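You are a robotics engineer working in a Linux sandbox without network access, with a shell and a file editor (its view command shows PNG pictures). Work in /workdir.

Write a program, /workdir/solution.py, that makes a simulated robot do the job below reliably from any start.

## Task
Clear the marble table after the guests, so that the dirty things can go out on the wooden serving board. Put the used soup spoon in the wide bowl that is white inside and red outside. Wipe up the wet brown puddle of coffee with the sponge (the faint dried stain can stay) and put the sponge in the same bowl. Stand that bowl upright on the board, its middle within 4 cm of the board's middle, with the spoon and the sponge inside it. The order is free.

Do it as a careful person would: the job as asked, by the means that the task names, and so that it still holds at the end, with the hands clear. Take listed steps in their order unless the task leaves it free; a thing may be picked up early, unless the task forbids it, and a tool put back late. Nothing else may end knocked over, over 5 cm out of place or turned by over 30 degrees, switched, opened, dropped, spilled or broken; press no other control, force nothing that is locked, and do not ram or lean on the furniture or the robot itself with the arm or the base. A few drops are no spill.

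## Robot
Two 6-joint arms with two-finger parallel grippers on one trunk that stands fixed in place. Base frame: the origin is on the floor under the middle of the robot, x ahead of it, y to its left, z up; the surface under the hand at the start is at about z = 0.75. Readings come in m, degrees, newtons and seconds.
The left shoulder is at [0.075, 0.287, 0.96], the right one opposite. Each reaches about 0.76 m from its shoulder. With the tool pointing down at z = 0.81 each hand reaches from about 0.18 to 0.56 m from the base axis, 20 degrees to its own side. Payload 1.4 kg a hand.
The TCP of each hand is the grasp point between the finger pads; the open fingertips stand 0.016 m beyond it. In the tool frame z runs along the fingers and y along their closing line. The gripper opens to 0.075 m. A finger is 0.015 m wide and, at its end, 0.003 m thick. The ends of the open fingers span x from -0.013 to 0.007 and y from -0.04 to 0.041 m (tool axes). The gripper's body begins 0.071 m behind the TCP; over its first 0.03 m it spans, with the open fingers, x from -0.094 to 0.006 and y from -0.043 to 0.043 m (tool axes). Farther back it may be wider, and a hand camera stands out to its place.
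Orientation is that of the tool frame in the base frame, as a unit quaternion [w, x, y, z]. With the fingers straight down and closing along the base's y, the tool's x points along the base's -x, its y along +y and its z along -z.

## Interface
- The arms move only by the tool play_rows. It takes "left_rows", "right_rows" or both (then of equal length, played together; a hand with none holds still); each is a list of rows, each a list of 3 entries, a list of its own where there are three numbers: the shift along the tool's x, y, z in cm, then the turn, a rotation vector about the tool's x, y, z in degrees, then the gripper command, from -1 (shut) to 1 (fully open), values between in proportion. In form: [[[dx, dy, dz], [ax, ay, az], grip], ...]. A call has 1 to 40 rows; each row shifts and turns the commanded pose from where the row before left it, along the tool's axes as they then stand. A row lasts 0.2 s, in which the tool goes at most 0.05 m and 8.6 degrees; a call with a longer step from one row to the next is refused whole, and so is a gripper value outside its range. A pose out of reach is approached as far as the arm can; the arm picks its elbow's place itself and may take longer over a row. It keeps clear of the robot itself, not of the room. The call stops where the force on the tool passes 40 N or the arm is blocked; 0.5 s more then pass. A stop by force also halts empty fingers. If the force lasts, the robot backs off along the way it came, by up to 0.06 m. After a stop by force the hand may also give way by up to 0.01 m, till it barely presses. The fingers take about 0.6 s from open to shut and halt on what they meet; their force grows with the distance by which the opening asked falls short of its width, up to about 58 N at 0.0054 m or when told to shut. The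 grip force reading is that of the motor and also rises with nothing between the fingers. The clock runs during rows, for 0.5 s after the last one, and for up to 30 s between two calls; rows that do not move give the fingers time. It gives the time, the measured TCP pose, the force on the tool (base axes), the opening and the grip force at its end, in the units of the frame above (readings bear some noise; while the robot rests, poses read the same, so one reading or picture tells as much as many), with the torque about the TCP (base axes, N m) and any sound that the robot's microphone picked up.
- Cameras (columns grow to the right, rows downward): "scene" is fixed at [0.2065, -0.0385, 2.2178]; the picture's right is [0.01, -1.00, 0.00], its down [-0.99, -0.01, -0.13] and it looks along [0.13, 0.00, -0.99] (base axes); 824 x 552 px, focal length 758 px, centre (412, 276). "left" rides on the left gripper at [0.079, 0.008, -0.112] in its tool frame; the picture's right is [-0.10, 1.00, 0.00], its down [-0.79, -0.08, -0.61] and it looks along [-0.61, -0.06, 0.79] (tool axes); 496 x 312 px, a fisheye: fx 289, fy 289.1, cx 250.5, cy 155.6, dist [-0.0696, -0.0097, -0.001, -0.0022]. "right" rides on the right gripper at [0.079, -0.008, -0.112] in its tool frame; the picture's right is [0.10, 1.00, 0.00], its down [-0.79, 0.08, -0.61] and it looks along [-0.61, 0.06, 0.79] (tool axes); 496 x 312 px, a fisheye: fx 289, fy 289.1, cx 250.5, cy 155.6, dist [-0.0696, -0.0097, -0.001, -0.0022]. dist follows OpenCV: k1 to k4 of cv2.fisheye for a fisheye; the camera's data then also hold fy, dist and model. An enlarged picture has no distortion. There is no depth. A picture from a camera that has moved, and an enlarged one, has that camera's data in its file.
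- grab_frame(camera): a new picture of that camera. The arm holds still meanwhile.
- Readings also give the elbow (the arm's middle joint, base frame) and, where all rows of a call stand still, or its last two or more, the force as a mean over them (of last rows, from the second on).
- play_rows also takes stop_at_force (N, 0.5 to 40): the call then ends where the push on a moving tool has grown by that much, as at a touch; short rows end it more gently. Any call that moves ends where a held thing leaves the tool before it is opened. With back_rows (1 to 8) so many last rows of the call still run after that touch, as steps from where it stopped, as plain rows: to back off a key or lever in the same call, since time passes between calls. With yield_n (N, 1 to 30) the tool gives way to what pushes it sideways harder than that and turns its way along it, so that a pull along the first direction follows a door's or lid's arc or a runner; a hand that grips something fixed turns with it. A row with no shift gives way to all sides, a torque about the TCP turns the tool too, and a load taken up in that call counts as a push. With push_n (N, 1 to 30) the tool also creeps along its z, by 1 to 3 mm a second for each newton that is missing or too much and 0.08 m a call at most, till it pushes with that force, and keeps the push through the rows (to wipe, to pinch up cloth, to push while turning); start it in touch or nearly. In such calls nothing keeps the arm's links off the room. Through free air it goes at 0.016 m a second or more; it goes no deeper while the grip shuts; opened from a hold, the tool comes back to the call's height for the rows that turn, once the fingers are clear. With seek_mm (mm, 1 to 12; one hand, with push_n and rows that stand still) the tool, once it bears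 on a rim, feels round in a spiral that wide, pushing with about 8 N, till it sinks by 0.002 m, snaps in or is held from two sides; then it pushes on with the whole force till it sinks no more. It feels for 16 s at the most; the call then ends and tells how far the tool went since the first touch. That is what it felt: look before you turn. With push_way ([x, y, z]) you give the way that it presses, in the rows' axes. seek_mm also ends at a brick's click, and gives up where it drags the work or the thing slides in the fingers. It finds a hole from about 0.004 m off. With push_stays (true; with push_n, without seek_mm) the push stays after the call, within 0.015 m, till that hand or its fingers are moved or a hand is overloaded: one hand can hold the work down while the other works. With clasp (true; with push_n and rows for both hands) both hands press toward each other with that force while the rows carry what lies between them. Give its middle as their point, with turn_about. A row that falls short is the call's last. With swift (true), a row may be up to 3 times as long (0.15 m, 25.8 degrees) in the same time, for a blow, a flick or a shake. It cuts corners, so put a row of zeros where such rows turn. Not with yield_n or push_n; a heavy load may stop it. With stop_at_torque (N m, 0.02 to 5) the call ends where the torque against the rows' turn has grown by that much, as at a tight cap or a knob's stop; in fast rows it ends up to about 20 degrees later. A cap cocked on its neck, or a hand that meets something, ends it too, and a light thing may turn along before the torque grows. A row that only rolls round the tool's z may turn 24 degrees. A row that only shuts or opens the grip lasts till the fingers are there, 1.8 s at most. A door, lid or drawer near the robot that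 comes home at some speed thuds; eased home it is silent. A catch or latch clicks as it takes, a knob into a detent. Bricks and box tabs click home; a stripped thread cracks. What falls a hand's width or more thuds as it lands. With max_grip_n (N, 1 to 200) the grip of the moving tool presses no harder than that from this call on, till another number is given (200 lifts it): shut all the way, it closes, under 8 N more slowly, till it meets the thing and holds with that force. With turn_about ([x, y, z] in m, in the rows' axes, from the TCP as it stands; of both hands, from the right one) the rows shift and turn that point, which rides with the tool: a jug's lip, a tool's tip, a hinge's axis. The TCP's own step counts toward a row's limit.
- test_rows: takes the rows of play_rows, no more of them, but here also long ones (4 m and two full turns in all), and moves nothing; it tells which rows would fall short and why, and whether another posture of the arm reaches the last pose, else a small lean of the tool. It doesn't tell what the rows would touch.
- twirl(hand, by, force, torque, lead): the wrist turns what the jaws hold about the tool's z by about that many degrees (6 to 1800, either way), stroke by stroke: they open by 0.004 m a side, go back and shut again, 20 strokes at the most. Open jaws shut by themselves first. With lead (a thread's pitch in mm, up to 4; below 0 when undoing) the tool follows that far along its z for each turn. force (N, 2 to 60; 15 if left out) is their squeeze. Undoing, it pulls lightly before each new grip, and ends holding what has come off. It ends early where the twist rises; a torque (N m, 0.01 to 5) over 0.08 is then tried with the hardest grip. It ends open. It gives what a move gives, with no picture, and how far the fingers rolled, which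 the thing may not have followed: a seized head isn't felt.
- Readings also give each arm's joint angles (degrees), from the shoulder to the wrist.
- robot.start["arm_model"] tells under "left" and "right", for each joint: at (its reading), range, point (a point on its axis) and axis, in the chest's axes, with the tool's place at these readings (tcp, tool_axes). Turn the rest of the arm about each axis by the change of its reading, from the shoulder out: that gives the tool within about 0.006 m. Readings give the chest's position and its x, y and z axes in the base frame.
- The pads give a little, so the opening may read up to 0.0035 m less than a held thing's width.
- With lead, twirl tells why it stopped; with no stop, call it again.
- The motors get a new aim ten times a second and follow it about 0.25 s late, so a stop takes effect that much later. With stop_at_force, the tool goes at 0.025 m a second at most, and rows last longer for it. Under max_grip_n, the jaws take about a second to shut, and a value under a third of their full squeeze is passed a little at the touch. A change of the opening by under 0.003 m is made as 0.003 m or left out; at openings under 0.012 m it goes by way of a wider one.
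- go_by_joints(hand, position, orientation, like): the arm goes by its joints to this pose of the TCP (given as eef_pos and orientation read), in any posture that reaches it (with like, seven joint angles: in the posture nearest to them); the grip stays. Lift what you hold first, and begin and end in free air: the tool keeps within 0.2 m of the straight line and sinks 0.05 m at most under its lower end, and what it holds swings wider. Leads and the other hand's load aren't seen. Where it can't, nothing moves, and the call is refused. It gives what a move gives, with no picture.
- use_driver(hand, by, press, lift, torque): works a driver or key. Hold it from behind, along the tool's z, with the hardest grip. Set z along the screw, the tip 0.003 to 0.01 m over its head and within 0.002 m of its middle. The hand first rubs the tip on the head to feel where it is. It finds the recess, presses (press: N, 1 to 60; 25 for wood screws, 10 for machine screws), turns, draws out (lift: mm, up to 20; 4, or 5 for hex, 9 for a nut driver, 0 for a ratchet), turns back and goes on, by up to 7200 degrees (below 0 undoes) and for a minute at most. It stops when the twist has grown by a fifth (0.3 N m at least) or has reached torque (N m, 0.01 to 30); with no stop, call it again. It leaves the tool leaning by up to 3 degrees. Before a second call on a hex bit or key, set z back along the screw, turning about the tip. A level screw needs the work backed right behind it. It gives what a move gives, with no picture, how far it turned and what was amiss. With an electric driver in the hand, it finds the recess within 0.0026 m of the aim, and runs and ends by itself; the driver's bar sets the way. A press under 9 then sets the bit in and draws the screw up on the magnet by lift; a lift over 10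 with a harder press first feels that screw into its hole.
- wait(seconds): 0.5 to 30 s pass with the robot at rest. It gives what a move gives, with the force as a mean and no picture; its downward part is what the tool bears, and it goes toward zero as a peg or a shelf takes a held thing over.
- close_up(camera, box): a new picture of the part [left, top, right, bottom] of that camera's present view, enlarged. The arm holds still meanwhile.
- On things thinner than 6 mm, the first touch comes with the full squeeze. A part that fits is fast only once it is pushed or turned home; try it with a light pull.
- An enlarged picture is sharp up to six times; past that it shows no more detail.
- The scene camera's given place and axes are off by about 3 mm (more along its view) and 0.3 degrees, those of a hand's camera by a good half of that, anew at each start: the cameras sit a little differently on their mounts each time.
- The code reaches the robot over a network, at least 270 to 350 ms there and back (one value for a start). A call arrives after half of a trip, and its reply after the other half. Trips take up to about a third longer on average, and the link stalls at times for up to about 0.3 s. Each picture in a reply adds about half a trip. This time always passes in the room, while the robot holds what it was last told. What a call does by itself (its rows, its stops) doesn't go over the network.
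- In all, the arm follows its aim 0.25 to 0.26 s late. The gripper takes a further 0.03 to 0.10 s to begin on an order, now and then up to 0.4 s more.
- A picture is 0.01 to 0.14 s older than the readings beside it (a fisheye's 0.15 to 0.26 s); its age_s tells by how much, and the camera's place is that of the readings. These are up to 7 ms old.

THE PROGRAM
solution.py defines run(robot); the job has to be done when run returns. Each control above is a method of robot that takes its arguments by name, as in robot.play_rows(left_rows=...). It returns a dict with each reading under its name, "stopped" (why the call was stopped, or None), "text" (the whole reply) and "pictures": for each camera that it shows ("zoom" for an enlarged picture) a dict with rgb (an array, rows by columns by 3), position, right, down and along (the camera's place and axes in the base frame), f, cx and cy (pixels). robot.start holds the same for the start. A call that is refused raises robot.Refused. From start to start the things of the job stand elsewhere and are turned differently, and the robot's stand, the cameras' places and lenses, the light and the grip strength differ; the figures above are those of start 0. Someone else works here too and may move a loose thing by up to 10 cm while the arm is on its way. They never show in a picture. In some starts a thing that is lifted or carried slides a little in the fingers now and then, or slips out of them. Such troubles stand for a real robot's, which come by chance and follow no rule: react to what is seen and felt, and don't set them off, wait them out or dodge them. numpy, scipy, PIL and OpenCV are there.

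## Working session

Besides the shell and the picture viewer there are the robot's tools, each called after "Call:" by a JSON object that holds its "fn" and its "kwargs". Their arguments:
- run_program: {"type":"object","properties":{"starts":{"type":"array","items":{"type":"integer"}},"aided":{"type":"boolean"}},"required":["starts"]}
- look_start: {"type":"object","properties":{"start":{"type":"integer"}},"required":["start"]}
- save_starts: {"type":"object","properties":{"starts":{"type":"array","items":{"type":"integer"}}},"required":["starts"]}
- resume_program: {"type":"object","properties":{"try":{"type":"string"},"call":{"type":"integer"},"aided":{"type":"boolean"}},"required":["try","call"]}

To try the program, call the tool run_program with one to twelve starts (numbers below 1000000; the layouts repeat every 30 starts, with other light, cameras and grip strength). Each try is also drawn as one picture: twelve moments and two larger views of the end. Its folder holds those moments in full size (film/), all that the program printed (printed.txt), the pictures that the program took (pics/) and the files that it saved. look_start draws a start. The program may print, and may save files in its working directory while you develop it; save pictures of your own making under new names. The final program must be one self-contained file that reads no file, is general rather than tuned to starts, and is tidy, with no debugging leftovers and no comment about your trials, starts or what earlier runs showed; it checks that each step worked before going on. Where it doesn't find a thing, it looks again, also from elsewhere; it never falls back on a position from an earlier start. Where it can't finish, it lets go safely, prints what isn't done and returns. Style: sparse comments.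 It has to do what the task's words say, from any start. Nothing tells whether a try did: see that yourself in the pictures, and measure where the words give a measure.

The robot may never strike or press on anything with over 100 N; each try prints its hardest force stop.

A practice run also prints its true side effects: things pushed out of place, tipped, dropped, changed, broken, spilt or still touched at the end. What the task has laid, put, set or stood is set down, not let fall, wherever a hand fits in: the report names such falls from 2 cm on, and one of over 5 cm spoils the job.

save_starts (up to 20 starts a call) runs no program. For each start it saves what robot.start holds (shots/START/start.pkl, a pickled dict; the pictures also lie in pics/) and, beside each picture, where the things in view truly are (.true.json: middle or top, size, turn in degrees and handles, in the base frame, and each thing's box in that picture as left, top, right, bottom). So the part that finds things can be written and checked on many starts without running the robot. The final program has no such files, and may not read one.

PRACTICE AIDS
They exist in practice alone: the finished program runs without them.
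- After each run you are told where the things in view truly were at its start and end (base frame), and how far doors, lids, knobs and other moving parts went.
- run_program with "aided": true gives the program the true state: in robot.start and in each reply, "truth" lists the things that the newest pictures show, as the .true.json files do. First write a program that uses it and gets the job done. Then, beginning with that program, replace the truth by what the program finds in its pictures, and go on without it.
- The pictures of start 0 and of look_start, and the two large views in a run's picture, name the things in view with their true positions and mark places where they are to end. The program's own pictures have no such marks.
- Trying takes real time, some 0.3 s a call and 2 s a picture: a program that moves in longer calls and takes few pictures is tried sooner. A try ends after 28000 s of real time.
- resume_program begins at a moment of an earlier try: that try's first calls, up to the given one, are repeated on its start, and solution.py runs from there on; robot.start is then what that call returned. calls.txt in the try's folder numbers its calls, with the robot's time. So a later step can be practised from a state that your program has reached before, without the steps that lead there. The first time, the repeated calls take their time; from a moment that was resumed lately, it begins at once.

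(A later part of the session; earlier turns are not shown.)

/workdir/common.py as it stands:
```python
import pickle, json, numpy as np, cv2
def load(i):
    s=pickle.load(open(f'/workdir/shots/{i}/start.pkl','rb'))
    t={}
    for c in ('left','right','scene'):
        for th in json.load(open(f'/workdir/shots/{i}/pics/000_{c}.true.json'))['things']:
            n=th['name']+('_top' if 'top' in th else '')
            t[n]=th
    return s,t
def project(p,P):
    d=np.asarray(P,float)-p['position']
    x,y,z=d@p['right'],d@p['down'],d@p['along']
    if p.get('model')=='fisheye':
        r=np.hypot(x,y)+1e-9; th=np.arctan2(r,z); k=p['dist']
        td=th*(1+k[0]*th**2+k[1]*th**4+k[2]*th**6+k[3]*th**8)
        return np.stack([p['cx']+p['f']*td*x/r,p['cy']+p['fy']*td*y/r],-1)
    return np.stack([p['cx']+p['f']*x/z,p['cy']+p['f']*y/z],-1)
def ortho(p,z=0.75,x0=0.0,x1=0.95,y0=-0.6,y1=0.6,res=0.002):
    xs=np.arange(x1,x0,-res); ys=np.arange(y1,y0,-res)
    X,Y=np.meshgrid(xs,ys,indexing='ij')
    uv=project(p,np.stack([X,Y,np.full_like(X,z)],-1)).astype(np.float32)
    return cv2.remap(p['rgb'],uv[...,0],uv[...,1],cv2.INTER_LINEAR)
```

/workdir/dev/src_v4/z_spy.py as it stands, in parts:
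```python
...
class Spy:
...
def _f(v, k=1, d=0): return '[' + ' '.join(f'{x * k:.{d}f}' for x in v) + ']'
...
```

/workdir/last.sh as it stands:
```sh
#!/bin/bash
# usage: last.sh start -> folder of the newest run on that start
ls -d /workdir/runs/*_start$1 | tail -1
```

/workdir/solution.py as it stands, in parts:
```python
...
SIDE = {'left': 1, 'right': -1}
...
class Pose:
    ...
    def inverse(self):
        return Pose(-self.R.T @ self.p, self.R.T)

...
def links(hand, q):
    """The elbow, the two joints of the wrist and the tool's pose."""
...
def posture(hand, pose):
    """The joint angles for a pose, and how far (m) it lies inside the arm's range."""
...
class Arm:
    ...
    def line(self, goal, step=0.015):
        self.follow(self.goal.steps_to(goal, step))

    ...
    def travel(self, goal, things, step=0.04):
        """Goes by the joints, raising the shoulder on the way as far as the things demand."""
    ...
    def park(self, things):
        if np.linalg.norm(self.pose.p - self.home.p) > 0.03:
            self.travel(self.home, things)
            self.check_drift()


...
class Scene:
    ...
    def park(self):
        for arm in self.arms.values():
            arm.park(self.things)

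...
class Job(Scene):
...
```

```bash
cd /workdir && grep -v '^\.\.\.' runs/033_start104/printed.txt | cut -c1-190 | sed -n '/^#112 /,$p'; cat falls.py | head -30
```

```text
#112 215s r line<touch_down p[424 -4 770] err[2 2 2] rot[0.2 -0.5 0.1] F[-5 -4 2] w74.7 g0 
#113 216s r line<touch_down p[424 -3 770] err[2 2 8] rot[0.2 -0.6 0.1] F[-1 -1 5] w74.4 g0 
#114 218s r line<ease_off p[422 -5 773] err[-0 1 -0] rot[-0.1 0.0 0.1] F[-2 -1 -4] w74.7 g0 
#115 221s r jaws<close_on p[426 -2 776] err[4 3 3] rot[0.2 -1.0 -0.1] F[4 3 -2] w44.3 g8 
#116 222s r line<take p[424 -4 806] err[2 1 -2] rot[-0.2 -0.4 -0.1] F[-0 -1 -3] w43.4 g8 
#118 233s r travel<lower_into_bowl p[524 -326 940] err[1 1 2] rot[0.3 -0.4 -0.0] F[4 1 1] w43.4 g8 
#119 234s r line<lower_into_bowl p[522 -326 916] err[-1 1 -3] rot[0.3 0.5 -0.1] F[9 1 2] w43.4 g8 
#120 pic scene bowl_is_gone sponge[520 -327 907]top0.927
   found [532 -332 768] yaw 0 shift [0 0] sure 0.91
#121 pic right sight
   found [541 -337 774] yaw 0 shift [9 -5] sure 0.60
#122 239s r line<lower_into_bowl p[530 -328 900] err[-1 1 1] rot[0.3 -0.1 -0.1] F[-6 1 0] w43.4 g7 
#123 pic right sight sponge[528 -329 893]top0.912
   found [542 -337 771] yaw 0 shift [10 -5] sure 0.71
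#124 243s r line<set_down p[532 -330 892] err[2 0 3] rot[0.1 -0.5 0.2] F[3 1 1] w43.4 g8 
#125 245s r line<touch_down p[530 -331 876] err[-0 -1 -2] rot[-0.3 0.0 0.2] F[6 1 2] w43.4 g8 
#126 246s r line<touch_down p[529 -331 869] err[-1 -1 -3] rot[-0.2 0.1 0.2] F[2 0 1] w43.4 g8 
#127 248s r line<touch_down p[529 -331 864] err[-1 -1 -1] rot[-0.3 0.0 0.2] F[6 1 1] w43.4 g8 
#128 249s r line<touch_down p[529 -331 858] err[-1 -1 -1] rot[-0.2 0.1 0.2] F[-4 0 1] w43.4 g8 
#129 250s r line<touch_down p[530 -332 852] err[0 -2 -2] rot[-0.2 0.3 0.1] F[0 0 2] w43.4 g8 
#130 252s r line<touch_down p[530 -332 847] err[-0 -2 -0] rot[-0.2 0.1 0.1] F[0 1 1] w43.4 g8 
#131 253s r line<touch_down p[529 -332 841] err[-1 -2 0] rot[-0.1 0.4 0.1] F[0 0 2] w43.4 g8 
#132 254s r line<touch_down p[529 -333 835] err[-2 -3 -0] rot[-0.2 0.6 0.1] F[-2 1 2] w43.4 g8 
#133 255s r line<touch_down p[528 -332 830] err[-2 -2 1] rot[-0.2 0.5 0.1] F[-0 0 2] w43.4 g7 
#134 257s r line<touch_down p[529 -333 825] err[-1 -3 2] rot[-0.3 0.2 -0.0] F[-1 1 2] w43.4 g8 
#135 258s r line<touch_down p[530 -334 822] err[-1 -4 5] rot[-0.5 0.1 -0.0] F[-2 -0 2] w43.4 g8 
#136 259s r line<ease_off p[527 -334 828] err[-4 -4 -3] rot[-0.6 0.7 -0.0] F[-3 1 -3] w43.4 g8 
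#137 260s r jaws<let_go p[528 -334 830] err[-3 -4 -2] rot[-0.6 0.5 -0.0] F[3 0 -2] w75.0 g0 
#138 263s r line<set_down p[530 -334 858] err[-1 -4 -4] rot[-0.6 0.5 -0.0] F[-0 -0 -2] w75.0 g0 
#139 265s r line<set_down p[530 -333 916] err[-1 -3 -5] rot[-0.5 0.3 0.1] F[-9 0 -4] w75.0 g0 
#140 268s r jaws<set_down p[531 -332 920] err[1 -2 -1] rot[-0.4 0.0 0.2] F[8 -0 2] w39.4 g5 
the sponge clings to the fingers
#141 269s r line<recover p[531 -333 941] err[1 -3 -1] rot[-0.3 -0.4 0.2] F[-8 1 -3] w39.4 g5 
#143 280s r travel<recover p[421 -7 813] err[-1 -2 0] rot[-0.0 0.5 0.1] F[1 0 1] w39.4 g5 
#144 281s r line<set_down p[422 -6 800] err[-1 -1 3] rot[0.3 0.4 0.1] F[-2 -2 2] w39.4 g5 
#145 283s r line<touch_down p[422 -4 790] err[-1 2 5] rot[0.5 -0.1 0.3] F[2 0 4] w39.4 g5 
#146 284s r line<touch_down p[422 -4 787] err[0 1 8] rot[0.7 0.1 0.2] F[-4 -3 6] w39.4 g6 
#147 285s r line<ease_off p[421 -3 790] err[-1 2 3] rot[0.4 0.1 0.1] F[3 2 -1] w39.4 g5 
#148 286s r jaws<let_go p[421 -4 791] err[-1 2 4] rot[0.2 0.1 0.0] F[-1 -2 -0] w75.0 g0 
#149 289s r line<set_down p[420 -5 812] err[-2 1 -5] rot[-0.1 0.6 0.0] F[-1 -1 -3] w75.0 g0 
#150 291s r line<set_down p[421 -4 873] err[-1 1 -4] rot[-0.1 0.4 0.1] F[1 -0 -2] w75.0 g0 
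#151 296s r jaws<set_down p[422 -4 877] err[-0 2 -0] rot[0.1 -0.2 -0.1] F[0 -0 -1] w0.0 g0 
#152 298s r recover<run p[466 26 955] err[44 32 -2] rot[6.8 -10.2 -0.1] F[2 0 -1] w0.0 g0 
#153 300s r travel<park p[478 -195 995] err[0 0 0] rot[0.0 0.0 0.0] F[-3 0 -3] w0.0 g0 the right arm fell short
== survey {'bowl': ('[532 -332 768]', 0), 'board': ('[532 -345 750]', 164), 'spoon': ('[581 -360 826]', 150), 'sponge': ('[422 -5 748]', 134)} in {'spoon'} coffee None sponge 
   the right arm fell short
the right arm fell short
#154 302s r travel<park p[475 -201 996] err[0 0 0] rot[0.0 0.0 0.0] F[9 3 3] w0.0 g0 the right arm fell short
== survey {'bowl': ('[532 -332 768]', 0), 'board': ('[532 -345 750]', 164), 'spoon': ('[581 -360 826]', 150), 'sponge': ('[422 -5 748]', 134)} in {'spoon'} coffee None sponge 
   the right arm fell short
the right arm fell short
#155 305s r travel<park p[189 -451 1016] err[-11 -1 16] rot[-0.9 1.5 0.1] F[2 0 1] w0.0 g0 
#156 pic scene survey spoon[588 -361 833]t41y145 sponge[421 -12 766]top0.782
#157 pic zoom look_into_bowl
#158 pic zoom survey
== survey {'bowl': ('[532 -332 768]', 0), 'board': ('[532 -344 750]', 163), 'spoon': ('[582 -358 826]', 152), 'sponge': ('[420 -7 750]', 127)} in {'spoon'} coffee None sponge 
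   bowl:1.70 board:0.84 bowl:1.72 handle:0.40 sponge:0.00 edge:0.00 sponge:0.99 edge:0.98 
-- plan_pick sponge ease 1.00 right 0.0s uses 16 best 1.00
-- plan_pick sponge ease 0.80 right 0.0s uses 8 best 0.80
#159 315s r travel<approach p[420 -7 880] err[0 0 3] rot[0.4 0.1 0.0] F[-1 -2 -0] w75.0 g0 
#160 316s r line<approach p[420 -6 849] err[0 2 2] rot[0.4 0.1 0.1] F[1 1 2] w75.0 g0 
#161 pic right sight
   found [421 5 750] yaw 130 shift [2 13] sure 1.00
#162 318s r line<approach p[420 2 811] err[-1 -3 -1] rot[-0.2 0.2 -0.3] F[-6 -5 2] w75.0 g0 
#163 pic right sight
   found [420 3 750] yaw 130 shift [-1 -2] sure 1.00
#164 321s r line<touch_down p[421 5 770] err[1 2 2] rot[0.1 -0.0 0.3] F[-2 -1 3] w74.7 g0 
#165 322s r line<touch_down p[421 5 770] err[1 2 8] rot[0.1 -0.0 0.3] F[-1 -1 4] w74.7 g0 
#166 323s r line<ease_off p[419 4 772] err[-1 1 -1] rot[-0.5 0.2 0.4] F[-3 -3 -2] w75.0 g0 
#167 327s r jaws<close_on p[422 7 777] err[3 4 4] rot[0.0 -0.5 0.5] F[4 3 -1] w44.3 g8 
#168 329s r line<take p[419 4 806] err[-0 1 -3] rot[-0.5 -0.0 0.4] F[-1 -2 -3] w44.3 g7 
#169 333s r travel<lower_into_bowl p[527 -329 943] err[4 -1 5] rot[0.3 -0.8 0.2] F[-4 1 -0] w44.3 g8 
#170 334s r line<lower_into_bowl p[524 -329 916] err[1 -2 -2] rot[0.2 0.3 0.1] F[6 -0 1] w44.3 g7 
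#171 pic scene bowl_is_gone sponge[521 -330 905]top0.923
   found [532 -332 768] yaw 0 shift [0 0] sure 0.94
#172 pic right sight
   found [541 -337 773] yaw 0 shift [9 -5] sure 0.62
#173 340s r line<lower_into_bowl p[531 -329 905] err[-0 1 6] rot[0.3 -0.7 0.1] F[3 1 2] w44.3 g7 
#174 pic right sight sponge[528 -329 896]top0.914
   found [543 -337 771] yaw 0 shift [11 -5] sure 0.71
#175 344s r line<set_down p[531 -329 886] err[-0 1 -3] rot[0.0 0.4 -0.2] F[-0 0 1] w44.3 g7 
#176 345s r line<touch_down p[530 -330 874] err[-1 1 -4] rot[-0.0 0.3 -0.0] F[5 0 1] w44.3 g8 
#177 347s r line<touch_down p[530 -330 869] err[-1 1 -2] rot[-0.0 0.2 -0.2] F[1 0 1] w44.3 g7 
#178 348s r line<touch_down p[532 -330 865] err[1 1 0] rot[0.1 -0.1 -0.2] F[-1 -0 1] w44.3 g8 
#179 349s r line<touch_down p[531 -330 860] err[0 0 0] rot[0.1 -0.1 -0.2] F[-0 0 2] w44.3 g7 
#180 350s r line<touch_down p[531 -331 853] err[0 0 -0] rot[0.1 -0.1 -0.2] F[0 -0 1] w44.3 g7 
#181 352s r line<touch_down p[531 -331 848] err[0 -0 1] rot[-0.0 -0.3 -0.2] F[0 0 1] w44.3 g7 
#182 353s r line<touch_down p[532 -331 842] err[0 -0 1] rot[-0.0 -0.3 -0.2] F[-0 1 1] w44.3 g7 
#183 354s r line<touch_down p[531 -331 836] err[-0 -0 0] rot[0.0 -0.0 -0.2] F[0 1 2] w44.3 g7 
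#184 356s r line<touch_down p[530 -331 830] err[-1 -0 1] rot[-0.1 -0.1 -0.2] F[-4 -0 1] w44.3 g7 
#185 357s r line<touch_down p[532 -332 826] err[0 -1 3] rot[-0.2 -0.3 -0.3] F[-0 -0 3] w44.3 g7 
#186 358s r line<touch_down p[533 -332 824] err[1 -1 7] rot[-0.4 -0.5 -0.2] F[-0 0 3] w44.3 g7 
#187 360s r line<ease_off p[531 -333 831] err[-0 -2 -2] rot[-0.4 0.2 0.2] F[-8 0 -2] w44.3 g7 
#188 361s r jaws<let_go p[532 -333 833] err[1 -3 -0] rot[-0.5 -0.2 0.1] F[4 1 -1] w75.0 g0 
#189 363s r line<set_down p[531 -333 861] err[-1 -2 -2] rot[-0.5 0.1 0.2] F[-1 1 -3] w75.0 g0 
#190 365s r line<set_down p[532 -332 925] err[1 -1 2] rot[-0.3 -0.4 0.1] F[-13 -0 -2] w75.0 g0 
#191 371s r jaws<set_down p[532 -332 925] err[1 -1 2] rot[-0.3 -0.4 -0.0] F[-6 -0 -1] w0.0 g0 
#192 378s r travel<park p[202 -449 1000] err[2 1 0] rot[-0.4 -0.8 -0.1] F[4 -2 3] w0.0 g0 
#193 pic scene survey spoon[592 -360 834]t42y138 sponge[527 -335 822]top0.842
#194 pic zoom look_into_bowl
#195 pic zoom survey
== survey {'bowl': ('[532 -330 768]', 0), 'board': ('[532 -344 750]', 163), 'spoon': ('[583 -355 826]', 154), 'sponge': ('[529 -329 813]', 104)} in {'spoon', 'sponge'} coffee None sponge 
   bowl:1.73 board:0.86 bowl:1.74 handle:0.32 sponge:1.00 edge:1.00 
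All done.

import sys,re,glob
for d in sorted(sum((glob.glob(f'runs/{p}*') for p in sys.argv[1:]),[])):
    L=open(d+'/printed.txt').read().split('\n'); z=None; T={}; state=None
    for i,l in enumerate(L):
        m=re.match(r'#\d+ \d+s (\w) (\S+) p\[(-?\d+) (-?\d+) (-?\d+)\] err\[(-?\d+) (-?\d+) (-?\d+)\].* w([\d.]+)',l)
        if ' pic ' in l:
            for k in re.finditer(r'(\w+)\[(-?\d+) (-?\d+) (-?\d+)\](t\d+|top[\d.]+)',l): T[k[1]]=(int(k[2]),int(k[3]),int(k[4]),k[5])
            if state and state['s']=='in' and ('sight' in l or 'bowl_is_gone' in l): state['off']=z-T[state['name']][2]; state['form']=T[state['name']][3]
            if state and state['s']=='out' and 'scene survey' in l:
                n=state['name']; rel=state['z']-state['off']
                print(f"{d[5:]:12s} {n:6s} w{state['w']} below tcp {state['off']} touch lags {state['lags'][-4:]} lowest {state['low']} release {state['z']} (lag {state['lag']}) fall {rel-T[n][2]} end {T[n][2]-T['bowl'][2]+42} {T[n][3]} off {T[n][0]-T['bowl'][0]},{T[n][1]-T['bowl'][1]}"); state=None
        if m:
            z=int(m[5])
            if m[2]=='travel<lower_into_bowl': state=dict(s='in',name='sponge' if float(m[9])>16 else 'spoon',lags=[],w=m[9],off=0,low=0)
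            if state and state['s']=='in':
                if 'touch_down' in m[2]: state['lags'].append(int(m[8])); state['low']=z
                if 'let_go' in m[2]: state.update(s='out',z=z,lag=int(m[8]))
                if 'recover' in m[2]: state=None
```

```bash
cd /workdir && cat > dev/r11.py <<'EOF'

def run(robot):
    s = Spy(robot)
    job = Job(s)
    arm = job.arms['right']
    print(robot.start['text'][-700:])
    print(np.degrees(posture('right', arm.pose)[0]).round(1))
    arm.goal = Pose((.422, -.006, .957), Rotation.from_rotvec([-6.8, 10.2, .1], degrees=True).as_matrix() @ arm.pose.R)
    print(np.degrees(posture('right', arm.goal)[0]).round(1))
    play = arm.play
    def show(rows, poses, options):
        for k, p in enumerate(poses): print(k + 1, _f(p.p, 1000), np.degrees(posture('right', p)[0]).round(1))
        play(rows, poses, options)
    arm.play = show
    try:
        arm.park({})
    except Setback as e:
        print(e); print(s.last['text'][-900:])
    print('\n' + '.' * 2500)
EOF
cat src/[a-e]_*.py src/z_spy.py dev/r11.py > solution.py
```

```text
(no output)
```

Call:
{"fn": "resume_program", "kwargs": {"try": "033_start104", "call": 152, "aided": true}}

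```text
start 104: the program ran to its end; ended at 300 s after 1 calls; force stops 0; side effects: none; picture: runs/034_start104/film.png
truly, at the start (base frame, m): soup spoon middle [0.305, 0.029, 0.759], turned -87.0 degrees; noodle bowl middle [0.54, -0.07, 0.792], turned 180.0 degrees; sponge middle [0.553, 0.216, 0.766]; wooden serving board top [0.534, -0.349, 0.768], turned -17.0 degrees
truly, at the end (base frame, m): soup spoon middle [0.588, -0.361, 0.833], turned 145.0 degrees; noodle bowl middle [0.532, -0.336, 0.81], turned 148.0 degrees; sponge middle [0.421, -0.012, 0.766]; wooden serving board top [0.534, -0.349, 0.768], turned -17.0 degrees; wooden serving board middle [0.534, -0.349, 0.759], turned -17.0 degrees
.....................................................................................................................................................................................................................................................................................................................................................................................................................................................................................................................................................................................................................................................................................................................................................................................................................................................................................................................................................................................................................................................................................................................................................................................................................................................................................................................................................................................................................................................................................................................................................................................................................................................................................................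..............................................................................................................................................................................................................................................................................................................................................................................................................................................................................................................................................................................................................................................................................................................................................................................................................................................................................................
```

```bash
cd /workdir && grep -v '^\.\.\.' $(./last.sh 104)/printed.txt | cut -c1-600
```

```text
ion: [-0.002, -0.392, 0.92, 0.005]
left_ft_force: [0.2, 0.4, 0.0]
left_ft_torque: [0.02, -0.01, -0.03]
left_width: 0.0
left_grip_force: 14.8
left_joint angles: [-46.2, -5.0, 0.0, 104.9, 80.1, 90.6, -0.1]
left_elbow: [0.0581, 0.298, 1.223]
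right_eef_pos: [0.4667, 0.0262, 0.9549]
right_orientation: [0.059, 0.39, 0.915, 0.089]
right_ft_force: [1.9, 0.3, -1.3]
right_ft_torque: [0.33, -0.47, 0.04]
right_width: 0.0
right_grip_force: 0.1
right_joint angles: [34.0, 55.1, 0.0, 30.1, 82.5, 90.1, 80.1]
right_elbow: [0.2558, -0.168, 1.1109]
right joints allow a turn about the tool's z of: [30.0, 0.0]
chest position: [-0.0001, -0.0001, 0.96]
chest axes: [[1.0, 0.0, 0.0], [0.0, 1.0, 0.0], [0.0, 0.0, 1.0]]
[ 34.   55.3  29.7  82.8  -0.1 -80.2]
[ 33.8  54.   30.7  95.3  -0.1 -79.8]
1 [463 -1 962] [ 31.6  52.3  33.2  84.7   0.1 -77.7]
2 [459 -29 969] [ 29.1  50.1  35.2  87.4   0.2 -75.1]
3 [466 -69 977] [ 24.5  46.8  39.4  87.4   0.2 -70.5]
4 [467 -109 984] [ 19.8  43.4  43.7  87.4   0.3 -65.8]
5 [465 -150 990] [ 15.1  39.9  48.1  87.4   0.3 -61.1]
6 [458 -190 996] [ 10.3  36.4  52.5  87.4   0.3 -56.2]
7 [447 -229 1002] [  5.3  32.7  57.1  87.4   0.3 -51.2]
8 [431 -266 1007] [  0.2  29.   61.8  87.4   0.3 -46.1]
9 [411 -301 1011] [ -5.   25.2  66.6  87.4   0.3 -40.9]
10 [389 -333 1014] [-10.4  21.3  71.5  86.8   0.4 -35.5]
11 [365 -363 1015] [-15.9  17.2  76.6  85.7   0.4 -29.9]
12 [337 -390 1016] [-21.7  13.   81.9  84.6   0.4 -24.2]
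13 [306 -412 1014] [-27.7   8.6  87.4  83.5   0.4 -18.2]
14 [272 -430 1012] [-33.9   4.1  93.1  82.3   0.4 -11.9]
15 [236 -442 1007] [-40.4  -0.7  99.1  81.1   0.4  -5.4]
16 [200 -449 1000] [-47.   -5.5 105.1  79.9   0.4   1.2]
#1 300s r travel<park p[458 -1 956] err[0 0 0] rot[0.0 0.0 0.0] F[2 1 -1] w75.0 g0 the right arm fell short
the right arm fell short
_eef_pos: [0.2007, 0.4489, 0.9999]
left_orientation: [-0.002, -0.392, 0.92, 0.005]
left_ft_force: [0.8, 0.6, 0.0]
left_ft_torque: [0.04, -0.01, -0.02]
left_width: 0.0
left_grip_force: 14.5
left_joint angles: [-46.2, -5.0, 0.0, 104.9, 80.1, 90.6, -0.1]
left_elbow: [0.0581, 0.298, 1.223]
right_eef_pos: [0.4581, -0.0013, 0.9558]
right_orientation: [0.044, 0.39, 0.918, 0.061]
right_ft_force: [2.5, 1.4, -0.9]
right_ft_torque: [0.26, -0.45, 0.01]
right_width: 0.075
right_grip_force: 0.0
right_joint angles: [31.9, 51.5, 0.0, 36.0, 83.8, 90.1, 78.0]
right_elbow: [0.2521, -0.1801, 1.124]
right hand out of reach, approached as far as the arm can: row 2 (row 2: joint 4 at its end (1 is at the shoulder); short by 0.03 m and 3.0 degrees)
right joints allow a turn about the tool's z of: [30.0, 0.0]
chest position: [-0.0001, -0.0001, 0.96]
chest axes: [[1.0, 0.0, 0.0], [0.0, 1.0, 0.0], [0.0, 0.0, 1.0]]
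```

```bash
cd /workdir && python3 - <<'EOF'
from lib import *
from common import load
s,T=load(0)
for j in s['arm_model']['right']['joints'] if 'joints' in s['arm_model']['right'] else s['arm_model']['right']: print(j)
Q=[]
for d in glob.glob('runs/0[23]*_start*'):
    try: fr=pickle.load(open(d+'/frames.pkl','rb'))
    except Exception: continue
    for f in fr:
        for h in SIDE: Q.append(f['last'][h+'_joint angles'])
Q=np.array(Q); print(Q.min(0),Q.max(0)); print(np.sort(Q[:,4])[-30:])
EOF
cat > dev/r12.py <<'EOF'

def run(robot):
    s = Spy(robot)
    job = Job(s)
    arm = job.arms['right']
    def probe(q):
        goal = links('right', np.radians(q))[1]
        q0 = posture('right', arm.pose)[0]
        prev, rows = arm.pose, []
        for t in np.linspace(0, 1, 31)[1:]:
            pose = links('right', q0 + (np.radians(q) - q0) * t)[1]
            step = prev.inverse() @ pose; prev = pose
            rows.append([(100 * step.p).tolist(), Rotation.from_matrix(step.R).as_rotvec(degrees=True).tolist(), 1])
        r = s.test_rows(right_rows=rows)
        print(q, _f(goal.p, 1000), r['text'][:260].replace('\n', ' | '))
    for q3 in (30, 45, 80):
        for q4 in (84, 86, 88, 89.5):
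            probe([30, 50 if q3 < 50 else 15, q3, q4, 0, -70])
    for q4 in (-84, -87, -89): probe([0, 30, 150, q4, 0, 0])
    for q5 in (84, 87, 89): probe([0, 10, 100, 40, q5, 0])
    for q6 in (114, 117, 119, -114, -117, -119): probe([0, 10, 100, 70, 0, q6])
    for q3 in (30, 24, 20, 16): probe([0, 60, q3, 40, 0, 0])
    print('\n' + '.' * 2500)
EOF
cat src/[a-e]_*.py src/z_spy.py dev/r12.py > solution.py
```

```text
at
range
point
axis
slides
tcp
tool_axes
[ -52.6  -17.3    0.    37.8  -36.1   41.  -114.4] [ 61.5  75.2   0.  161.6  84.1 138.  108.7]
[80.8 80.8 80.8 80.8 80.8 80.8 80.8 80.8 80.8 80.9 80.9 80.9 81.  81.
 81.  81.1 81.1 81.1 81.1 81.1 81.1 81.2 81.2 81.2 81.2 82.5 83.6 84.1
 84.1 84.1]
```

Call:
{"fn": "resume_program", "kwargs": {"try": "033_start104", "call": 3, "aided": true}}

```text
start 104: the program ran to its end; ended at 19 s after 28 calls; force stops 0; side effects: dish sponge was laid on the spill, not wiped over it; picture: runs/035_start104/film.png
truly, at the start (base frame, m): soup spoon middle [0.305, 0.029, 0.759], turned -87.0 degrees; noodle bowl middle [0.54, -0.07, 0.792], turned 180.0 degrees; sponge middle [0.553, 0.216, 0.766]; wooden serving board top [0.534, -0.349, 0.768], turned -17.0 degrees
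truly, at the end (base frame, m): soup spoon middle [0.305, 0.029, 0.759], turned -87.0 degrees; noodle bowl middle [0.54, -0.07, 0.792], turned 180.0 degrees; sponge middle [0.553, 0.216, 0.766]; wooden serving board top [0.534, -0.349, 0.768], turned -17.0 degrees; wooden serving board middle [0.534, -0.349, 0.759], turned -17.0 degrees
..........................................................................................................................................................................................................................................................................................................................................................................................................................................................................................................................................................................................................................................................................................................................................................................................................................................................................................................................................................................................................................................................................................................................................................................................................................................................................................................................................................................................................................................................................................................................................................................................................................................................................................................................................................................................................................................................................................................................................................................................................................................................................................................................................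.........................................................................................................................................................................................................................................................................................................................................................................................................................................................
```

```bash
cd /workdir && grep -v '^\.\.\.' $(./last.sh 104)/printed.txt | cut -c1-330
```

```text
[30, 50, 30, 84, 0, -70] [477 -12 996] every row is in reach
[30, 50, 30, 86, 0, -70] [469 -16 995] every row is in reach
[30, 50, 30, 88, 0, -70] [462 -20 993] every row is in reach
[30, 50, 30, 89.5, 0, -70] [457 -23 992] every row is in reach
[30, 50, 45, 84, 0, -70] [438 -34 928] every row is in reach
[30, 50, 45, 86, 0, -70] [431 -38 928] every row is in reach
[30, 50, 45, 88, 0, -70] [424 -42 929] every row is in reach
[30, 50, 45, 89.5, 0, -70] [418 -45 930] every row is in reach
[30, 15, 80, 84, 0, -70] [322 -101 1013] every row is in reach
[30, 15, 80, 86, 0, -70] [315 -105 1013] every row is in reach
[30, 15, 80, 88, 0, -70] [308 -109 1014] every row is in reach
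   ! {'right hand would fall short': 'row 29 (row 29: joint 4 at its end (1 is at the shoulder); short by 0.014 m and 1.0 degrees; no clear posture reaches the last pose from here; it does with the tool turned by [15.0, 1.0, -1.0] degrees about the base axes)'}
[30, 15, 80, 89.5, 0, -70] [302 -112 1015] right hand would fall short: row 29 (row 29: joint 4 at its end (1 is at the shoulder); short by 0.014 m and 1.0 degrees; no clear posture reaches the last pose from here; it does with the tool turned by [15.0, 1.0, -1.0] degrees about the base axes)
[0, 30, 150, -84, 0, 0] [506 -300 875] every row is in reach
[0, 30, 150, -87, 0, 0] [510 -300 887] every row is in reach
[0, 30, 150, -89, 0, 0] [511 -300 895] every row is in reach
[0, 10, 100, 40, 84, 0] [384 -135 1091] every row is in reach
[0, 10, 100, 40, 87, 0] [380 -134 1099] every row is in reach
   ! {'right hand would fall short': 'row 30 (row 30: joint 5 at its end (1 is at the shoulder); short by 0.003 m and 2.0 degrees; no clear posture reaches the last pose from here; it does with the tool turned by [-13.0, 0.0, -8.0] degrees about the base axes)'}
[0, 10, 100, 40, 89, 0] [377 -134 1104] right hand would fall short: row 30 (row 30: joint 5 at its end (1 is at the shoulder); short by 0.003 m and 2.0 degrees; no clear posture reaches the last pose from here; it does with the tool turned by [-13.0, 0.0, -8.0] degrees about the base axes)
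[0, 10, 100, 70, 0, 114] [394 -340 952] every row is in reach
[0, 10, 100, 70, 0, 117] [397 -339 952] every row is in reach
[0, 10, 100, 70, 0, 119] [398 -338 952] every row is in reach
[0, 10, 100, 70, 0, -114] [394 -260 952] every row is in reach
[0, 10, 100, 70, 0, -117] [397 -261 952] every row is in reach
[0, 10, 100, 70, 0, -119] [398 -262 952] every row is in reach
[0, 60, 30, 40, 0, 0] [709 -300 964] every row is in reach
[0, 60, 24, 40, 0, 0] [721 -300 1006] every row is in reach
[0, 60, 20, 40, 0, 0] [726 -300 1035] every row is in reach
[0, 60, 16, 40, 0, 0] [729 -300 1065] every row is in reach
```

```bash
cd /workdir && cat > dev/r13.py <<'EOF'

def run(robot):
    s = Spy(robot)
    job = Job(s)
    for hand, k in (('right', 1), ('left', -1)):
        arm = job.arms[hand]
        for base in ((0, 20, 70), (10, 50, 32)):
            for q6 in (0, -80, 80, -110):
                out = []
                for q4 in (75, 82, 87):
                    goal = links(hand, np.radians([base[0] * k, *base[1:], q4, 0, q6]))[1]
                    try:
                        arm.travel(goal, {}) if q4 == 75 else arm.line(goal)
                    except Setback as e:
                        print(e)
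                    out.append((s.last[hand + '_joint angles'][4], round(float(np.linalg.norm(s.last[hand + '_ft_torque'])), 2)))
                print('>>', hand, base, q6, out)
        arm.park({})
    print('\n' + '.' * 2500)
EOF
cat src/[a-e]_*.py src/z_spy.py dev/r13.py > solution.py; python3 - <<'EOF'
from common import load
s,T=load(0); print(s['arm_model']['right']['range'], s['arm_model']['right']['at'])
EOF
```

```text
[[-148.0, 173.0], [-88.0, 118.0], [0.0, 0.0], [2.0, 175.0], [-88.0, 88.0], [2.0, 178.0], [-118.0, 118.0]] [41.32, 12.04, 0.0, 80.68, 87.29, 89.7, 41.15]
```

Call:
{"fn": "resume_program", "kwargs": {"try": "033_start104", "call": 3, "aided": true}}

```text
start 104: the program ran to its end; ended at 138 s after 50 calls; force stops 0; side effects: dish sponge was laid on the spill, not wiped over it; picture: runs/036_start104/film.png
truly, at the start (base frame, m): soup spoon middle [0.305, 0.029, 0.759], turned -87.0 degrees; noodle bowl middle [0.54, -0.07, 0.792], turned 180.0 degrees; sponge middle [0.553, 0.216, 0.766]; wooden serving board top [0.534, -0.349, 0.768], turned -17.0 degrees
truly, at the end (base frame, m): soup spoon middle [0.305, 0.029, 0.759], turned -87.0 degrees; noodle bowl middle [0.54, -0.07, 0.792], turned 180.0 degrees; sponge middle [0.553, 0.216, 0.766]; wooden serving board top [0.534, -0.349, 0.768], turned -17.0 degrees; wooden serving board middle [0.534, -0.349, 0.759], turned -17.0 degrees
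................................................................................................................................................................................................................................................................................................................................................................................................................................................................................................................................................................................................................................................................................................................................................................................................................................................................................................................................................................................................................................................................................................................................................................................................................................................................................................................................................................................................................................................................................................................................................................................................................................................................................................................................................................................................................................................................................................................................................................................................................................................................................................................................................................................................................................................................................................................................................................................................................................................................................................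...................................................................................................
```

```bash
cd /workdir && grep -v '^[.#]' $(./last.sh 104)/printed.txt | cut -c1-330
```

```text
>> right (0, 20, 70) 0 [(74.4, 0.08), (81.7, 0.01), (86.4, 0.11)]
>> right (0, 20, 70) -80 [(74.4, 0.1), (81.3, 0.02), (86.4, 0.12)]
>> right (0, 20, 70) 80 [(74.8, 0.07), (81.7, 0.05), (86.5, 0.16)]
>> right (0, 20, 70) -110 [(74.8, 0.11), (81.9, 0.05), (86.4, 0.11)]
>> right (10, 50, 32) 0 [(74.5, 0.09), (80.6, 0.07), (82.2, 0.56)]
>> right (10, 50, 32) -80 [(73.8, 0.09), (81.0, 0.05), (82.2, 0.51)]
>> right (10, 50, 32) 80 [(73.8, 0.05), (81.3, 0.05), (82.4, 0.44)]
>> right (10, 50, 32) -110 [(73.5, 0.05), (80.4, 0.06), (82.5, 0.45)]
>> left (0, 20, 70) 0 [(73.8, 0.06), (81.2, 0.04), (86.3, 0.08)]
>> left (0, 20, 70) -80 [(74.1, 0.03), (81.4, 0.04), (86.5, 0.12)]
>> left (0, 20, 70) 80 [(74.3, 0.08), (81.6, 0.03), (86.6, 0.08)]
>> left (0, 20, 70) -110 [(74.6, 0.06), (81.3, 0.04), (86.5, 0.09)]
>> left (10, 50, 32) 0 [(74.2, 0.08), (81.8, 0.08), (85.9, 0.06)]
>> left (10, 50, 32) -80 [(72.9, 0.11), (80.4, 0.15), (84.9, 0.11)]
>> left (10, 50, 32) 80 [(73.2, 0.07), (80.3, 0.06), (85.1, 0.14)]
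>> left (10, 50, 32) -110 [(72.4, 0.15), (79.4, 0.11), (84.4, 0.05)]
```

```bash
cd /workdir && ./build.sh && wc -l src/*.py && cat src/a_geometry.py src/c_arm.py
```

```text
  174 src/a_geometry.py
  169 src/b_vision.py
  152 src/c_arm.py
  132 src/d_plan.py
  424 src/e_job.py
   77 src/z_spy.py
 1128 total
"""Clears the table: spoon and sponge into the bowl, puddle wiped up, bowl onto the board."""
import re
from itertools import product

import cv2
import numpy as np
from scipy.ndimage import median_filter, uniform_filter1d
from scipy.spatial import cKDTree
from scipy.spatial.transform import Rotation

TABLE, BOARD_TOP = 0.75, 0.768
RIM_RADIUS, RIM_HEIGHT = 0.095, 0.085
UP = np.array([0.0, 0.0, 1.0])
DOWN = np.diag([-1.0, 1.0, -1.0])
SIDE = {'left': 1, 'right': -1}
UPPER, FORE, FORE_BEND = 0.264, np.hypot(0.245, 0.06), np.arctan2(0.06, 0.245)
WRIST, HAND = 0.074, np.array([0.044, 0.0, 0.1663])
Q_MIN = np.radians([-148, -88, 2, -88, -88, -118])
Q_MAX = np.radians([173, 118, 175, 88, 88, 118])
STIFFNESS = np.array([80.0, 80.0, 80.0, 10.0, 10.0, 10.0])
FRICTION = np.radians([0.2, 0.62, 0.42, 0.28, 0.4, 0.26])
OPEN = 0.075


class Setback(Exception):
    """A step did not go as planned; the table has to be looked at anew."""


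# ---------------------------------------------------------------- geometry

def rx(a):
    c, s = np.cos(a), np.sin(a)
    return np.array([[1.0, 0, 0], [0, c, -s], [0, s, c]])


def ry(a):
    c, s = np.cos(a), np.sin(a)
    return np.array([[c, 0, s], [0, 1.0, 0], [-s, 0, c]])


def rz(a):
    c, s = np.cos(a), np.sin(a)
    return np.array([[c, -s, 0], [s, c, 0], [0, 0, 1.0]])


def heading(a):
    return np.array([np.cos(a), np.sin(a), 0.0])


def wrap(a):
    return (a + np.pi) % (2 * np.pi) - np.pi


def apart(a, b):
    return np.hypot(a[0] - b[0], a[1] - b[1])


def around(n):
    return np.arange(n) * 2 * np.pi / n


def best_of(candidates):
    return max(candidates, key=lambda candidate: candidate[0], default=(-9.0,) + (None,) * 3)


class Pose:
    def __init__(self, p, R):
        self.p, self.R = np.array(p, float), R

    def __matmul__(self, other):
        return Pose(self.p + self.R @ other.p, self.R @ other.R)

    def __add__(self, shift):
        return Pose(self.p + shift, self.R)

    def inverse(self):
        return Pose(-self.R.T @ self.p, self.R.T)

    def carry(self, points):
        return self.p + points @ self.R.T

    def back(self, distance):
        return self + -distance * self.R[:, 2]

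    def steps_to(self, other, step):
        spin = Rotation.from_matrix(self.R.T @ other.R).as_rotvec()
        n = int(max(np.linalg.norm(other.p - self.p) / step, np.linalg.norm(spin) / min(0.14, 5 * step))) + 1
        return [Pose(self.p + (other.p - self.p) * t, self.R @ Rotation.from_rotvec(spin * t).as_matrix())
                for t in np.arange(1, n + 1) / n]

    @property
    def yaw(self):
        return np.arctan2(self.R[1, 0], self.R[0, 0])


def foot(hand):
    return np.array([0.06, 0.3 * SIDE[hand], 0.96])


def links(hand, q):
    """The elbow, the two joints of the wrist and the tool's pose."""
    fore = q[1] + q[2] - np.pi / 2
    pitch = fore + q[3]
    chain = [[0.02, 0, 0] + UPPER * ry(q[1])[:, 2], FORE * ry(fore - FORE_BEND)[:, 0], WRIST * ry(pitch)[:, 0]]
    joints = foot(hand) + np.cumsum(chain, 0) @ rz(q[0]).T
    R = rz(q[0]) @ ry(pitch - np.pi / 2) @ rx(q[4]) @ rz(q[5]) @ DOWN
    return joints, Pose(joints[2] + R @ HAND, R)


def posture(hand, pose):
    """The joint angles for a pose, and how far (m) it lies inside the arm's range."""
    w = pose.p - pose.R @ HAND - foot(hand)
    swing = np.arctan2(w[1], w[0])
    M = rz(-swing) @ pose.R @ DOWN
    pitch = np.arctan2(M[0, 2], M[2, 2]) + np.pi / 2
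    r, z = np.hypot(w[0], w[1]) - 0.02 - WRIST * np.cos(pitch), w[2] + WRIST * np.sin(pitch)
    d = np.hypot(r, z)
    inner, rise, tilt = np.clip([(UPPER ** 2 + FORE ** 2 - d * d) / (2 * UPPER * FORE),
                                 (UPPER ** 2 + d * d - FORE ** 2) / (2 * UPPER * d), -M[1, 2]], -1, 1)
    shoulder, elbow = np.arctan2(r, z) - np.arccos(rise), np.pi - np.arccos(inner) + FORE_BEND
    q = np.array([swing, shoulder, elbow, wrap(pitch - shoulder - elbow + np.pi / 2),
                  np.arcsin(tilt), np.arctan2(M[1, 0], M[1, 1])])
    return q, min(UPPER + FORE - d, 0.2 * np.minimum(q - Q_MIN, Q_MAX - q).min())


def hand_balls(width):
    """The gripper as balls (x, y, z, radius) in the tool frame."""
    rods = [((-0.044, 0, -0.1, 0.032), (-0.044, 0, -0.175, 0.042), 4),
            ((0.0, 0, -0.12, 0.012), (0.088, 0, -0.118, 0.02), 5)]
    rods += [((-0.078, y, -0.074, 0.018), (-0.008, y, -0.074, 0.018), 4) for y in (-0.029, 0, 0.029)]
    rods += [((0.001, s * (width / 2 + 0.001), 0.012, 0.004), (x, s * (width / 2 + 0.014), -0.048, 0.014), 8)
             for s in (-1, 1) for x in (-0.005, -0.032, -0.06)]
    return np.vstack([np.linspace(*rod) for rod in rods])


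def arm_balls(hand, q, in_hand):
    joints, tool = links(hand, q)
    arm = np.vstack([np.linspace(joints[0], joints[1], 8), joints[1:].mean(0)])
    return np.vstack([tool.carry(in_hand[:, :3]), arm]), np.r_[in_hand[:, 3], np.full(len(arm), 0.042)]


def loop(a, b, z, power=2.0, x=0.0, n=40):
    c, s = np.cos(around(n)), np.sin(around(n))
    r = (np.abs(c / a) ** power + np.abs(s / b) ** power) ** (-1 / power)
    return np.column_stack([x + r * c, r * s, np.full(n, z)])


def bowl_radius(height):
    return np.interp(height, [0, 0.008, 0.02, 0.04, 0.06, RIM_HEIGHT], [0.031, 0.032, 0.046, 0.064, 0.079, RIM_RADIUS])


# Each thing is a list of convex parts, given by points round the middle of its underside.
SHAPES = {
    'bowl': [np.vstack([loop(bowl_radius(h), bowl_radius(h), h) for h in np.linspace(0, RIM_HEIGHT, 9)])],
    'board': [np.vstack([loop(0.16 * k, 0.077 * k, 0.014, 2.8, n=64) for k in (1, 0.8, 0.6, 0.4, 0.2)])],
    'sponge': [np.vstack([loop(0.045 * k, 0.031 * k, z, 8, n=32) for k, z in ((1, 0.002), (1, 0.031), (0.5, 0.032))])],
    'sponge on edge': [np.vstack([loop(0.045, 0.016, z, 8, n=32) for z in (0.002, 0.062)])],
    'spoon': [loop(0.0225, 0.0225, 0.01, x=0.066, n=16),
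              np.vstack([np.linspace((-0.087, 0.006 * s, 0.003), (0.044, 0.003 * s, 0.016), 12) for s in (-1, 1)])],
}


def standing(x, y, z, yaw=0.0):
    return Pose((x, y, z), rz(yaw))


def points_of(name, pose):
    return pose.carry(np.vstack(SHAPES[name]))


def holding(name, grasp, width, radius=0.003):
    """The gripper's balls together with those of a thing in it."""
    thing = points_of(name, grasp.inverse())
    return np.vstack([hand_balls(width), np.column_stack([thing, np.full(len(thing), radius)])])


# ---------------------------------------------------------------- arms

class Obstacles:
    def __init__(self, things, without=()):
        self.tree = cKDTree(np.vstack([points_of(name, pose) for name, pose in things.items() if name not in without]
                                      + [np.zeros((1, 3))]))

    def gap(self, centres, radii):
        trunk = np.linalg.norm(np.maximum(np.abs(centres) - (0.18, 0.37, 0.89), 0), axis=1)
        table = np.where(radii > 0.012, centres[:, 2] - TABLE, 1.0)
        return (np.min([self.tree.query(centres, distance_upper_bound=0.1)[0], trunk, table], 0) - radii).min()

    def ease(self, hand, pose, balls):
        """1 where the arm takes the pose with room to spare, 0 or less where it cannot."""
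        q, margin = posture(hand, pose)
        if margin < 0:
            return margin - 2
        return min(margin / 0.04, self.gap(*arm_balls(hand, q, balls)) / 0.02, 1.0)


class Arm:
    """Moves one arm along goal poses, allowing for the give and the friction of its joints."""

    def __init__(self, robot, hand):
        self.robot, self.hand = robot, hand
        self.home = Pose((0.2, 0.45 * SIDE[hand], 1.0), rz(0.8 * SIDE[hand]) @ DOWN)
        self.opening, self.held, self.grasp, self.source = OPEN, None, None, None
        self.read(robot.start)
        self.restart()

    def read(self, reply):
        w, x, y, z = reply[self.hand + '_orientation']
        self.pose = Pose(reply[self.hand + '_eef_pos'], Rotation.from_quat([x, y, z, w]).as_matrix())
        self.width = reply[self.hand + '_width']

    def restart(self):
        self.goal = self.sent = self.pose
        self.q, self.sense = posture(self.hand, self.pose)[0], np.zeros(6)
        self.trim, self.load = np.zeros(6), 0.0

    def balls(self):
        balls = holding(self.held, self.grasp, self.width, 0.008) if self.held else hand_balls(self.width)
        return arm_balls(self.hand, posture(self.hand, self.pose)[0], balls)

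    def command(self, goal, load):
        q = posture(self.hand, goal)[0]
        self.q, self.sense = q, np.clip(self.sense + (q - self.q) / 0.002, -1, 1)
        if load:
            at = self.grasp.inverse().p if self.held else 0.016 * UP
            heights = [links(self.hand, q + dq)[1].carry(at)[2] for dq in np.vstack([np.eye(6) * 1e-3, np.zeros(6)])]
            q = q + load * (np.array(heights[:6]) - heights[6]) / 1e-3 / STIFFNESS
        return links(self.hand, np.clip(q + self.sense * FRICTION + self.trim, Q_MIN + 0.01, Q_MAX - 0.01))[1]

    def follow(self, goals, load=None, **options):
        load = self.load if load is None else load
        rows, poses = [], []
        for goal, part in zip(goals, np.linspace(self.load, load, len(goals) + 1)[1:]):
            for pose in self.sent.steps_to(self.command(goal, part), 0.048):
                step, self.sent = self.sent.inverse() @ pose, pose
                rows.append([(100 * step.p).tolist(), Rotation.from_matrix(step.R).as_rotvec(degrees=True).tolist(),
                             2 * self.opening / OPEN - 1])
                poses.append(pose)
        self.goal, self.load = goals[-1], load
        for first in range(0, len(rows), 40):
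            self.play(rows[first:first + 40], poses[first:first + 40], options)

    def play(self, rows, poses, options):
        reply = self.robot.play_rows(**{self.hand + '_rows': rows}, **options)
        self.read(reply)
        if reply['stopped']:
            self.restart()
            raise Setback(f"the {self.hand} arm was stopped: {reply['stopped']}")
        # A row that is well out of reach ends the call, but stays the commanded pose.
        short = re.search(r'out of reach.*row (\d+)', reply['text'])
        cut = poses[:int(short[1])][-1] if short else poses[-1]
        if np.linalg.norm(cut.p - self.pose.p) < np.linalg.norm(poses[-1].p - self.pose.p) - 0.01:
            self.restart()
            self.sent = cut
            raise Setback(f'the {self.hand} arm fell short')

    def line(self, goal, step=0.015):
        self.follow(self.goal.steps_to(goal, step))

    def bear(self, load):
        """Takes up a weight (N) without moving; below zero, presses down."""
        self.follow([self.goal] * 5, load)

    def take_up_lag(self):
        """Adds the joints' present lag to the commands that follow; only for free air."""
        lag = posture(self.hand, self.goal)[0] - posture(self.hand, self.pose)[0]
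        self.trim = np.clip(self.trim + lag, -0.12, 0.12)

    def touch_down(self, goal, above, below):
        """Feels downward for what should lie at the goal; gives the pose of first touch."""
        lag = free = 0.0
        for height in np.arange(above, -below, -0.006):
            self.line(goal + height * UP, 0.006)
            before, lag = lag, self.pose.p[2] - self.goal.p[2]
            if lag < before + 0.001:
                free = max(lag, 0.0)
            elif height < above and lag > free + 0.0055 + 0.2 * max(height, 0):
                break
        return self.goal + (self.pose.p[2] - self.goal.p[2]) * UP

    def ease_off(self, touch, height):
        """Rises from a touch by a little, and sinks again by what the joints overshoot."""
        self.line(touch + height * UP)
        excess = self.pose.p[2] - self.goal.p[2]
        if height > 0 and excess > 0.004:
            self.line(self.goal + -excess * UP)

    def jaws(self, opening, **options):
        self.opening = opening
        self.follow([self.goal], **options)

    def travel(self, goal, things, step=0.04):
        """Goes by the joints, raising the shoulder on the way as far as the things demand."""
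        obstacles = Obstacles(things, [self.held])
        balls = holding(self.held, self.grasp, self.width) if self.held else hand_balls(max(self.width, self.opening))
        qa, qb = posture(self.hand, self.goal)[0], posture(self.hand, goal)[0]
        t = np.linspace(0, 1, 25)[:, None]
        best = -np.inf
        for rise in np.arange(0, 0.75, 0.07):
            way = qa + (qb - qa) * (t * t * (3 - 2 * t)) - rise * np.sin(np.pi * t) * np.eye(6)[1]
            gaps = np.array([obstacles.gap(*arm_balls(self.hand, q, balls)) for q in way])
            spare = (gaps - np.minimum(0.03, np.minimum(gaps[0] + 0.1 * t, gaps[-1] + 0.1 * (1 - t))[:, 0])).min()
            if spare > best:
                best, path = spare, way
            if spare > -0.003:
                break
        if best < -0.025:
            raise Setback(f'no free way for the {self.hand} arm')
        poses = [links(self.hand, q)[1] for q in path]
        lengths = np.maximum(np.linalg.norm(np.diff([pose.p for pose in poses], axis=0), axis=1),
                             np.abs(np.diff(path, axis=0)).max(1) / 3)
        along = np.r_[0, np.cumsum(lengths)]
        marks = np.linspace(0, along[-1], int(along[-1] / step) + 2)[1:]
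        self.trim = np.zeros(6)
        self.follow([links(self.hand, q)[1] for q in np.transpose([np.interp(marks, along, q) for q in path.T])])

    def check_drift(self):
        """A stop under load leaves the commanded pose unknown; empty and in free air, the hand shows it."""
        drift = self.sent.inverse() @ self.pose
        if np.linalg.norm(drift.p) > 0.018 or Rotation.from_matrix(drift.R).magnitude() > 0.045:
            self.restart()

    def park(self, things):
        if np.linalg.norm(self.pose.p - self.home.p) > 0.03:
            self.travel(self.home, things)
            self.check_drift()
```

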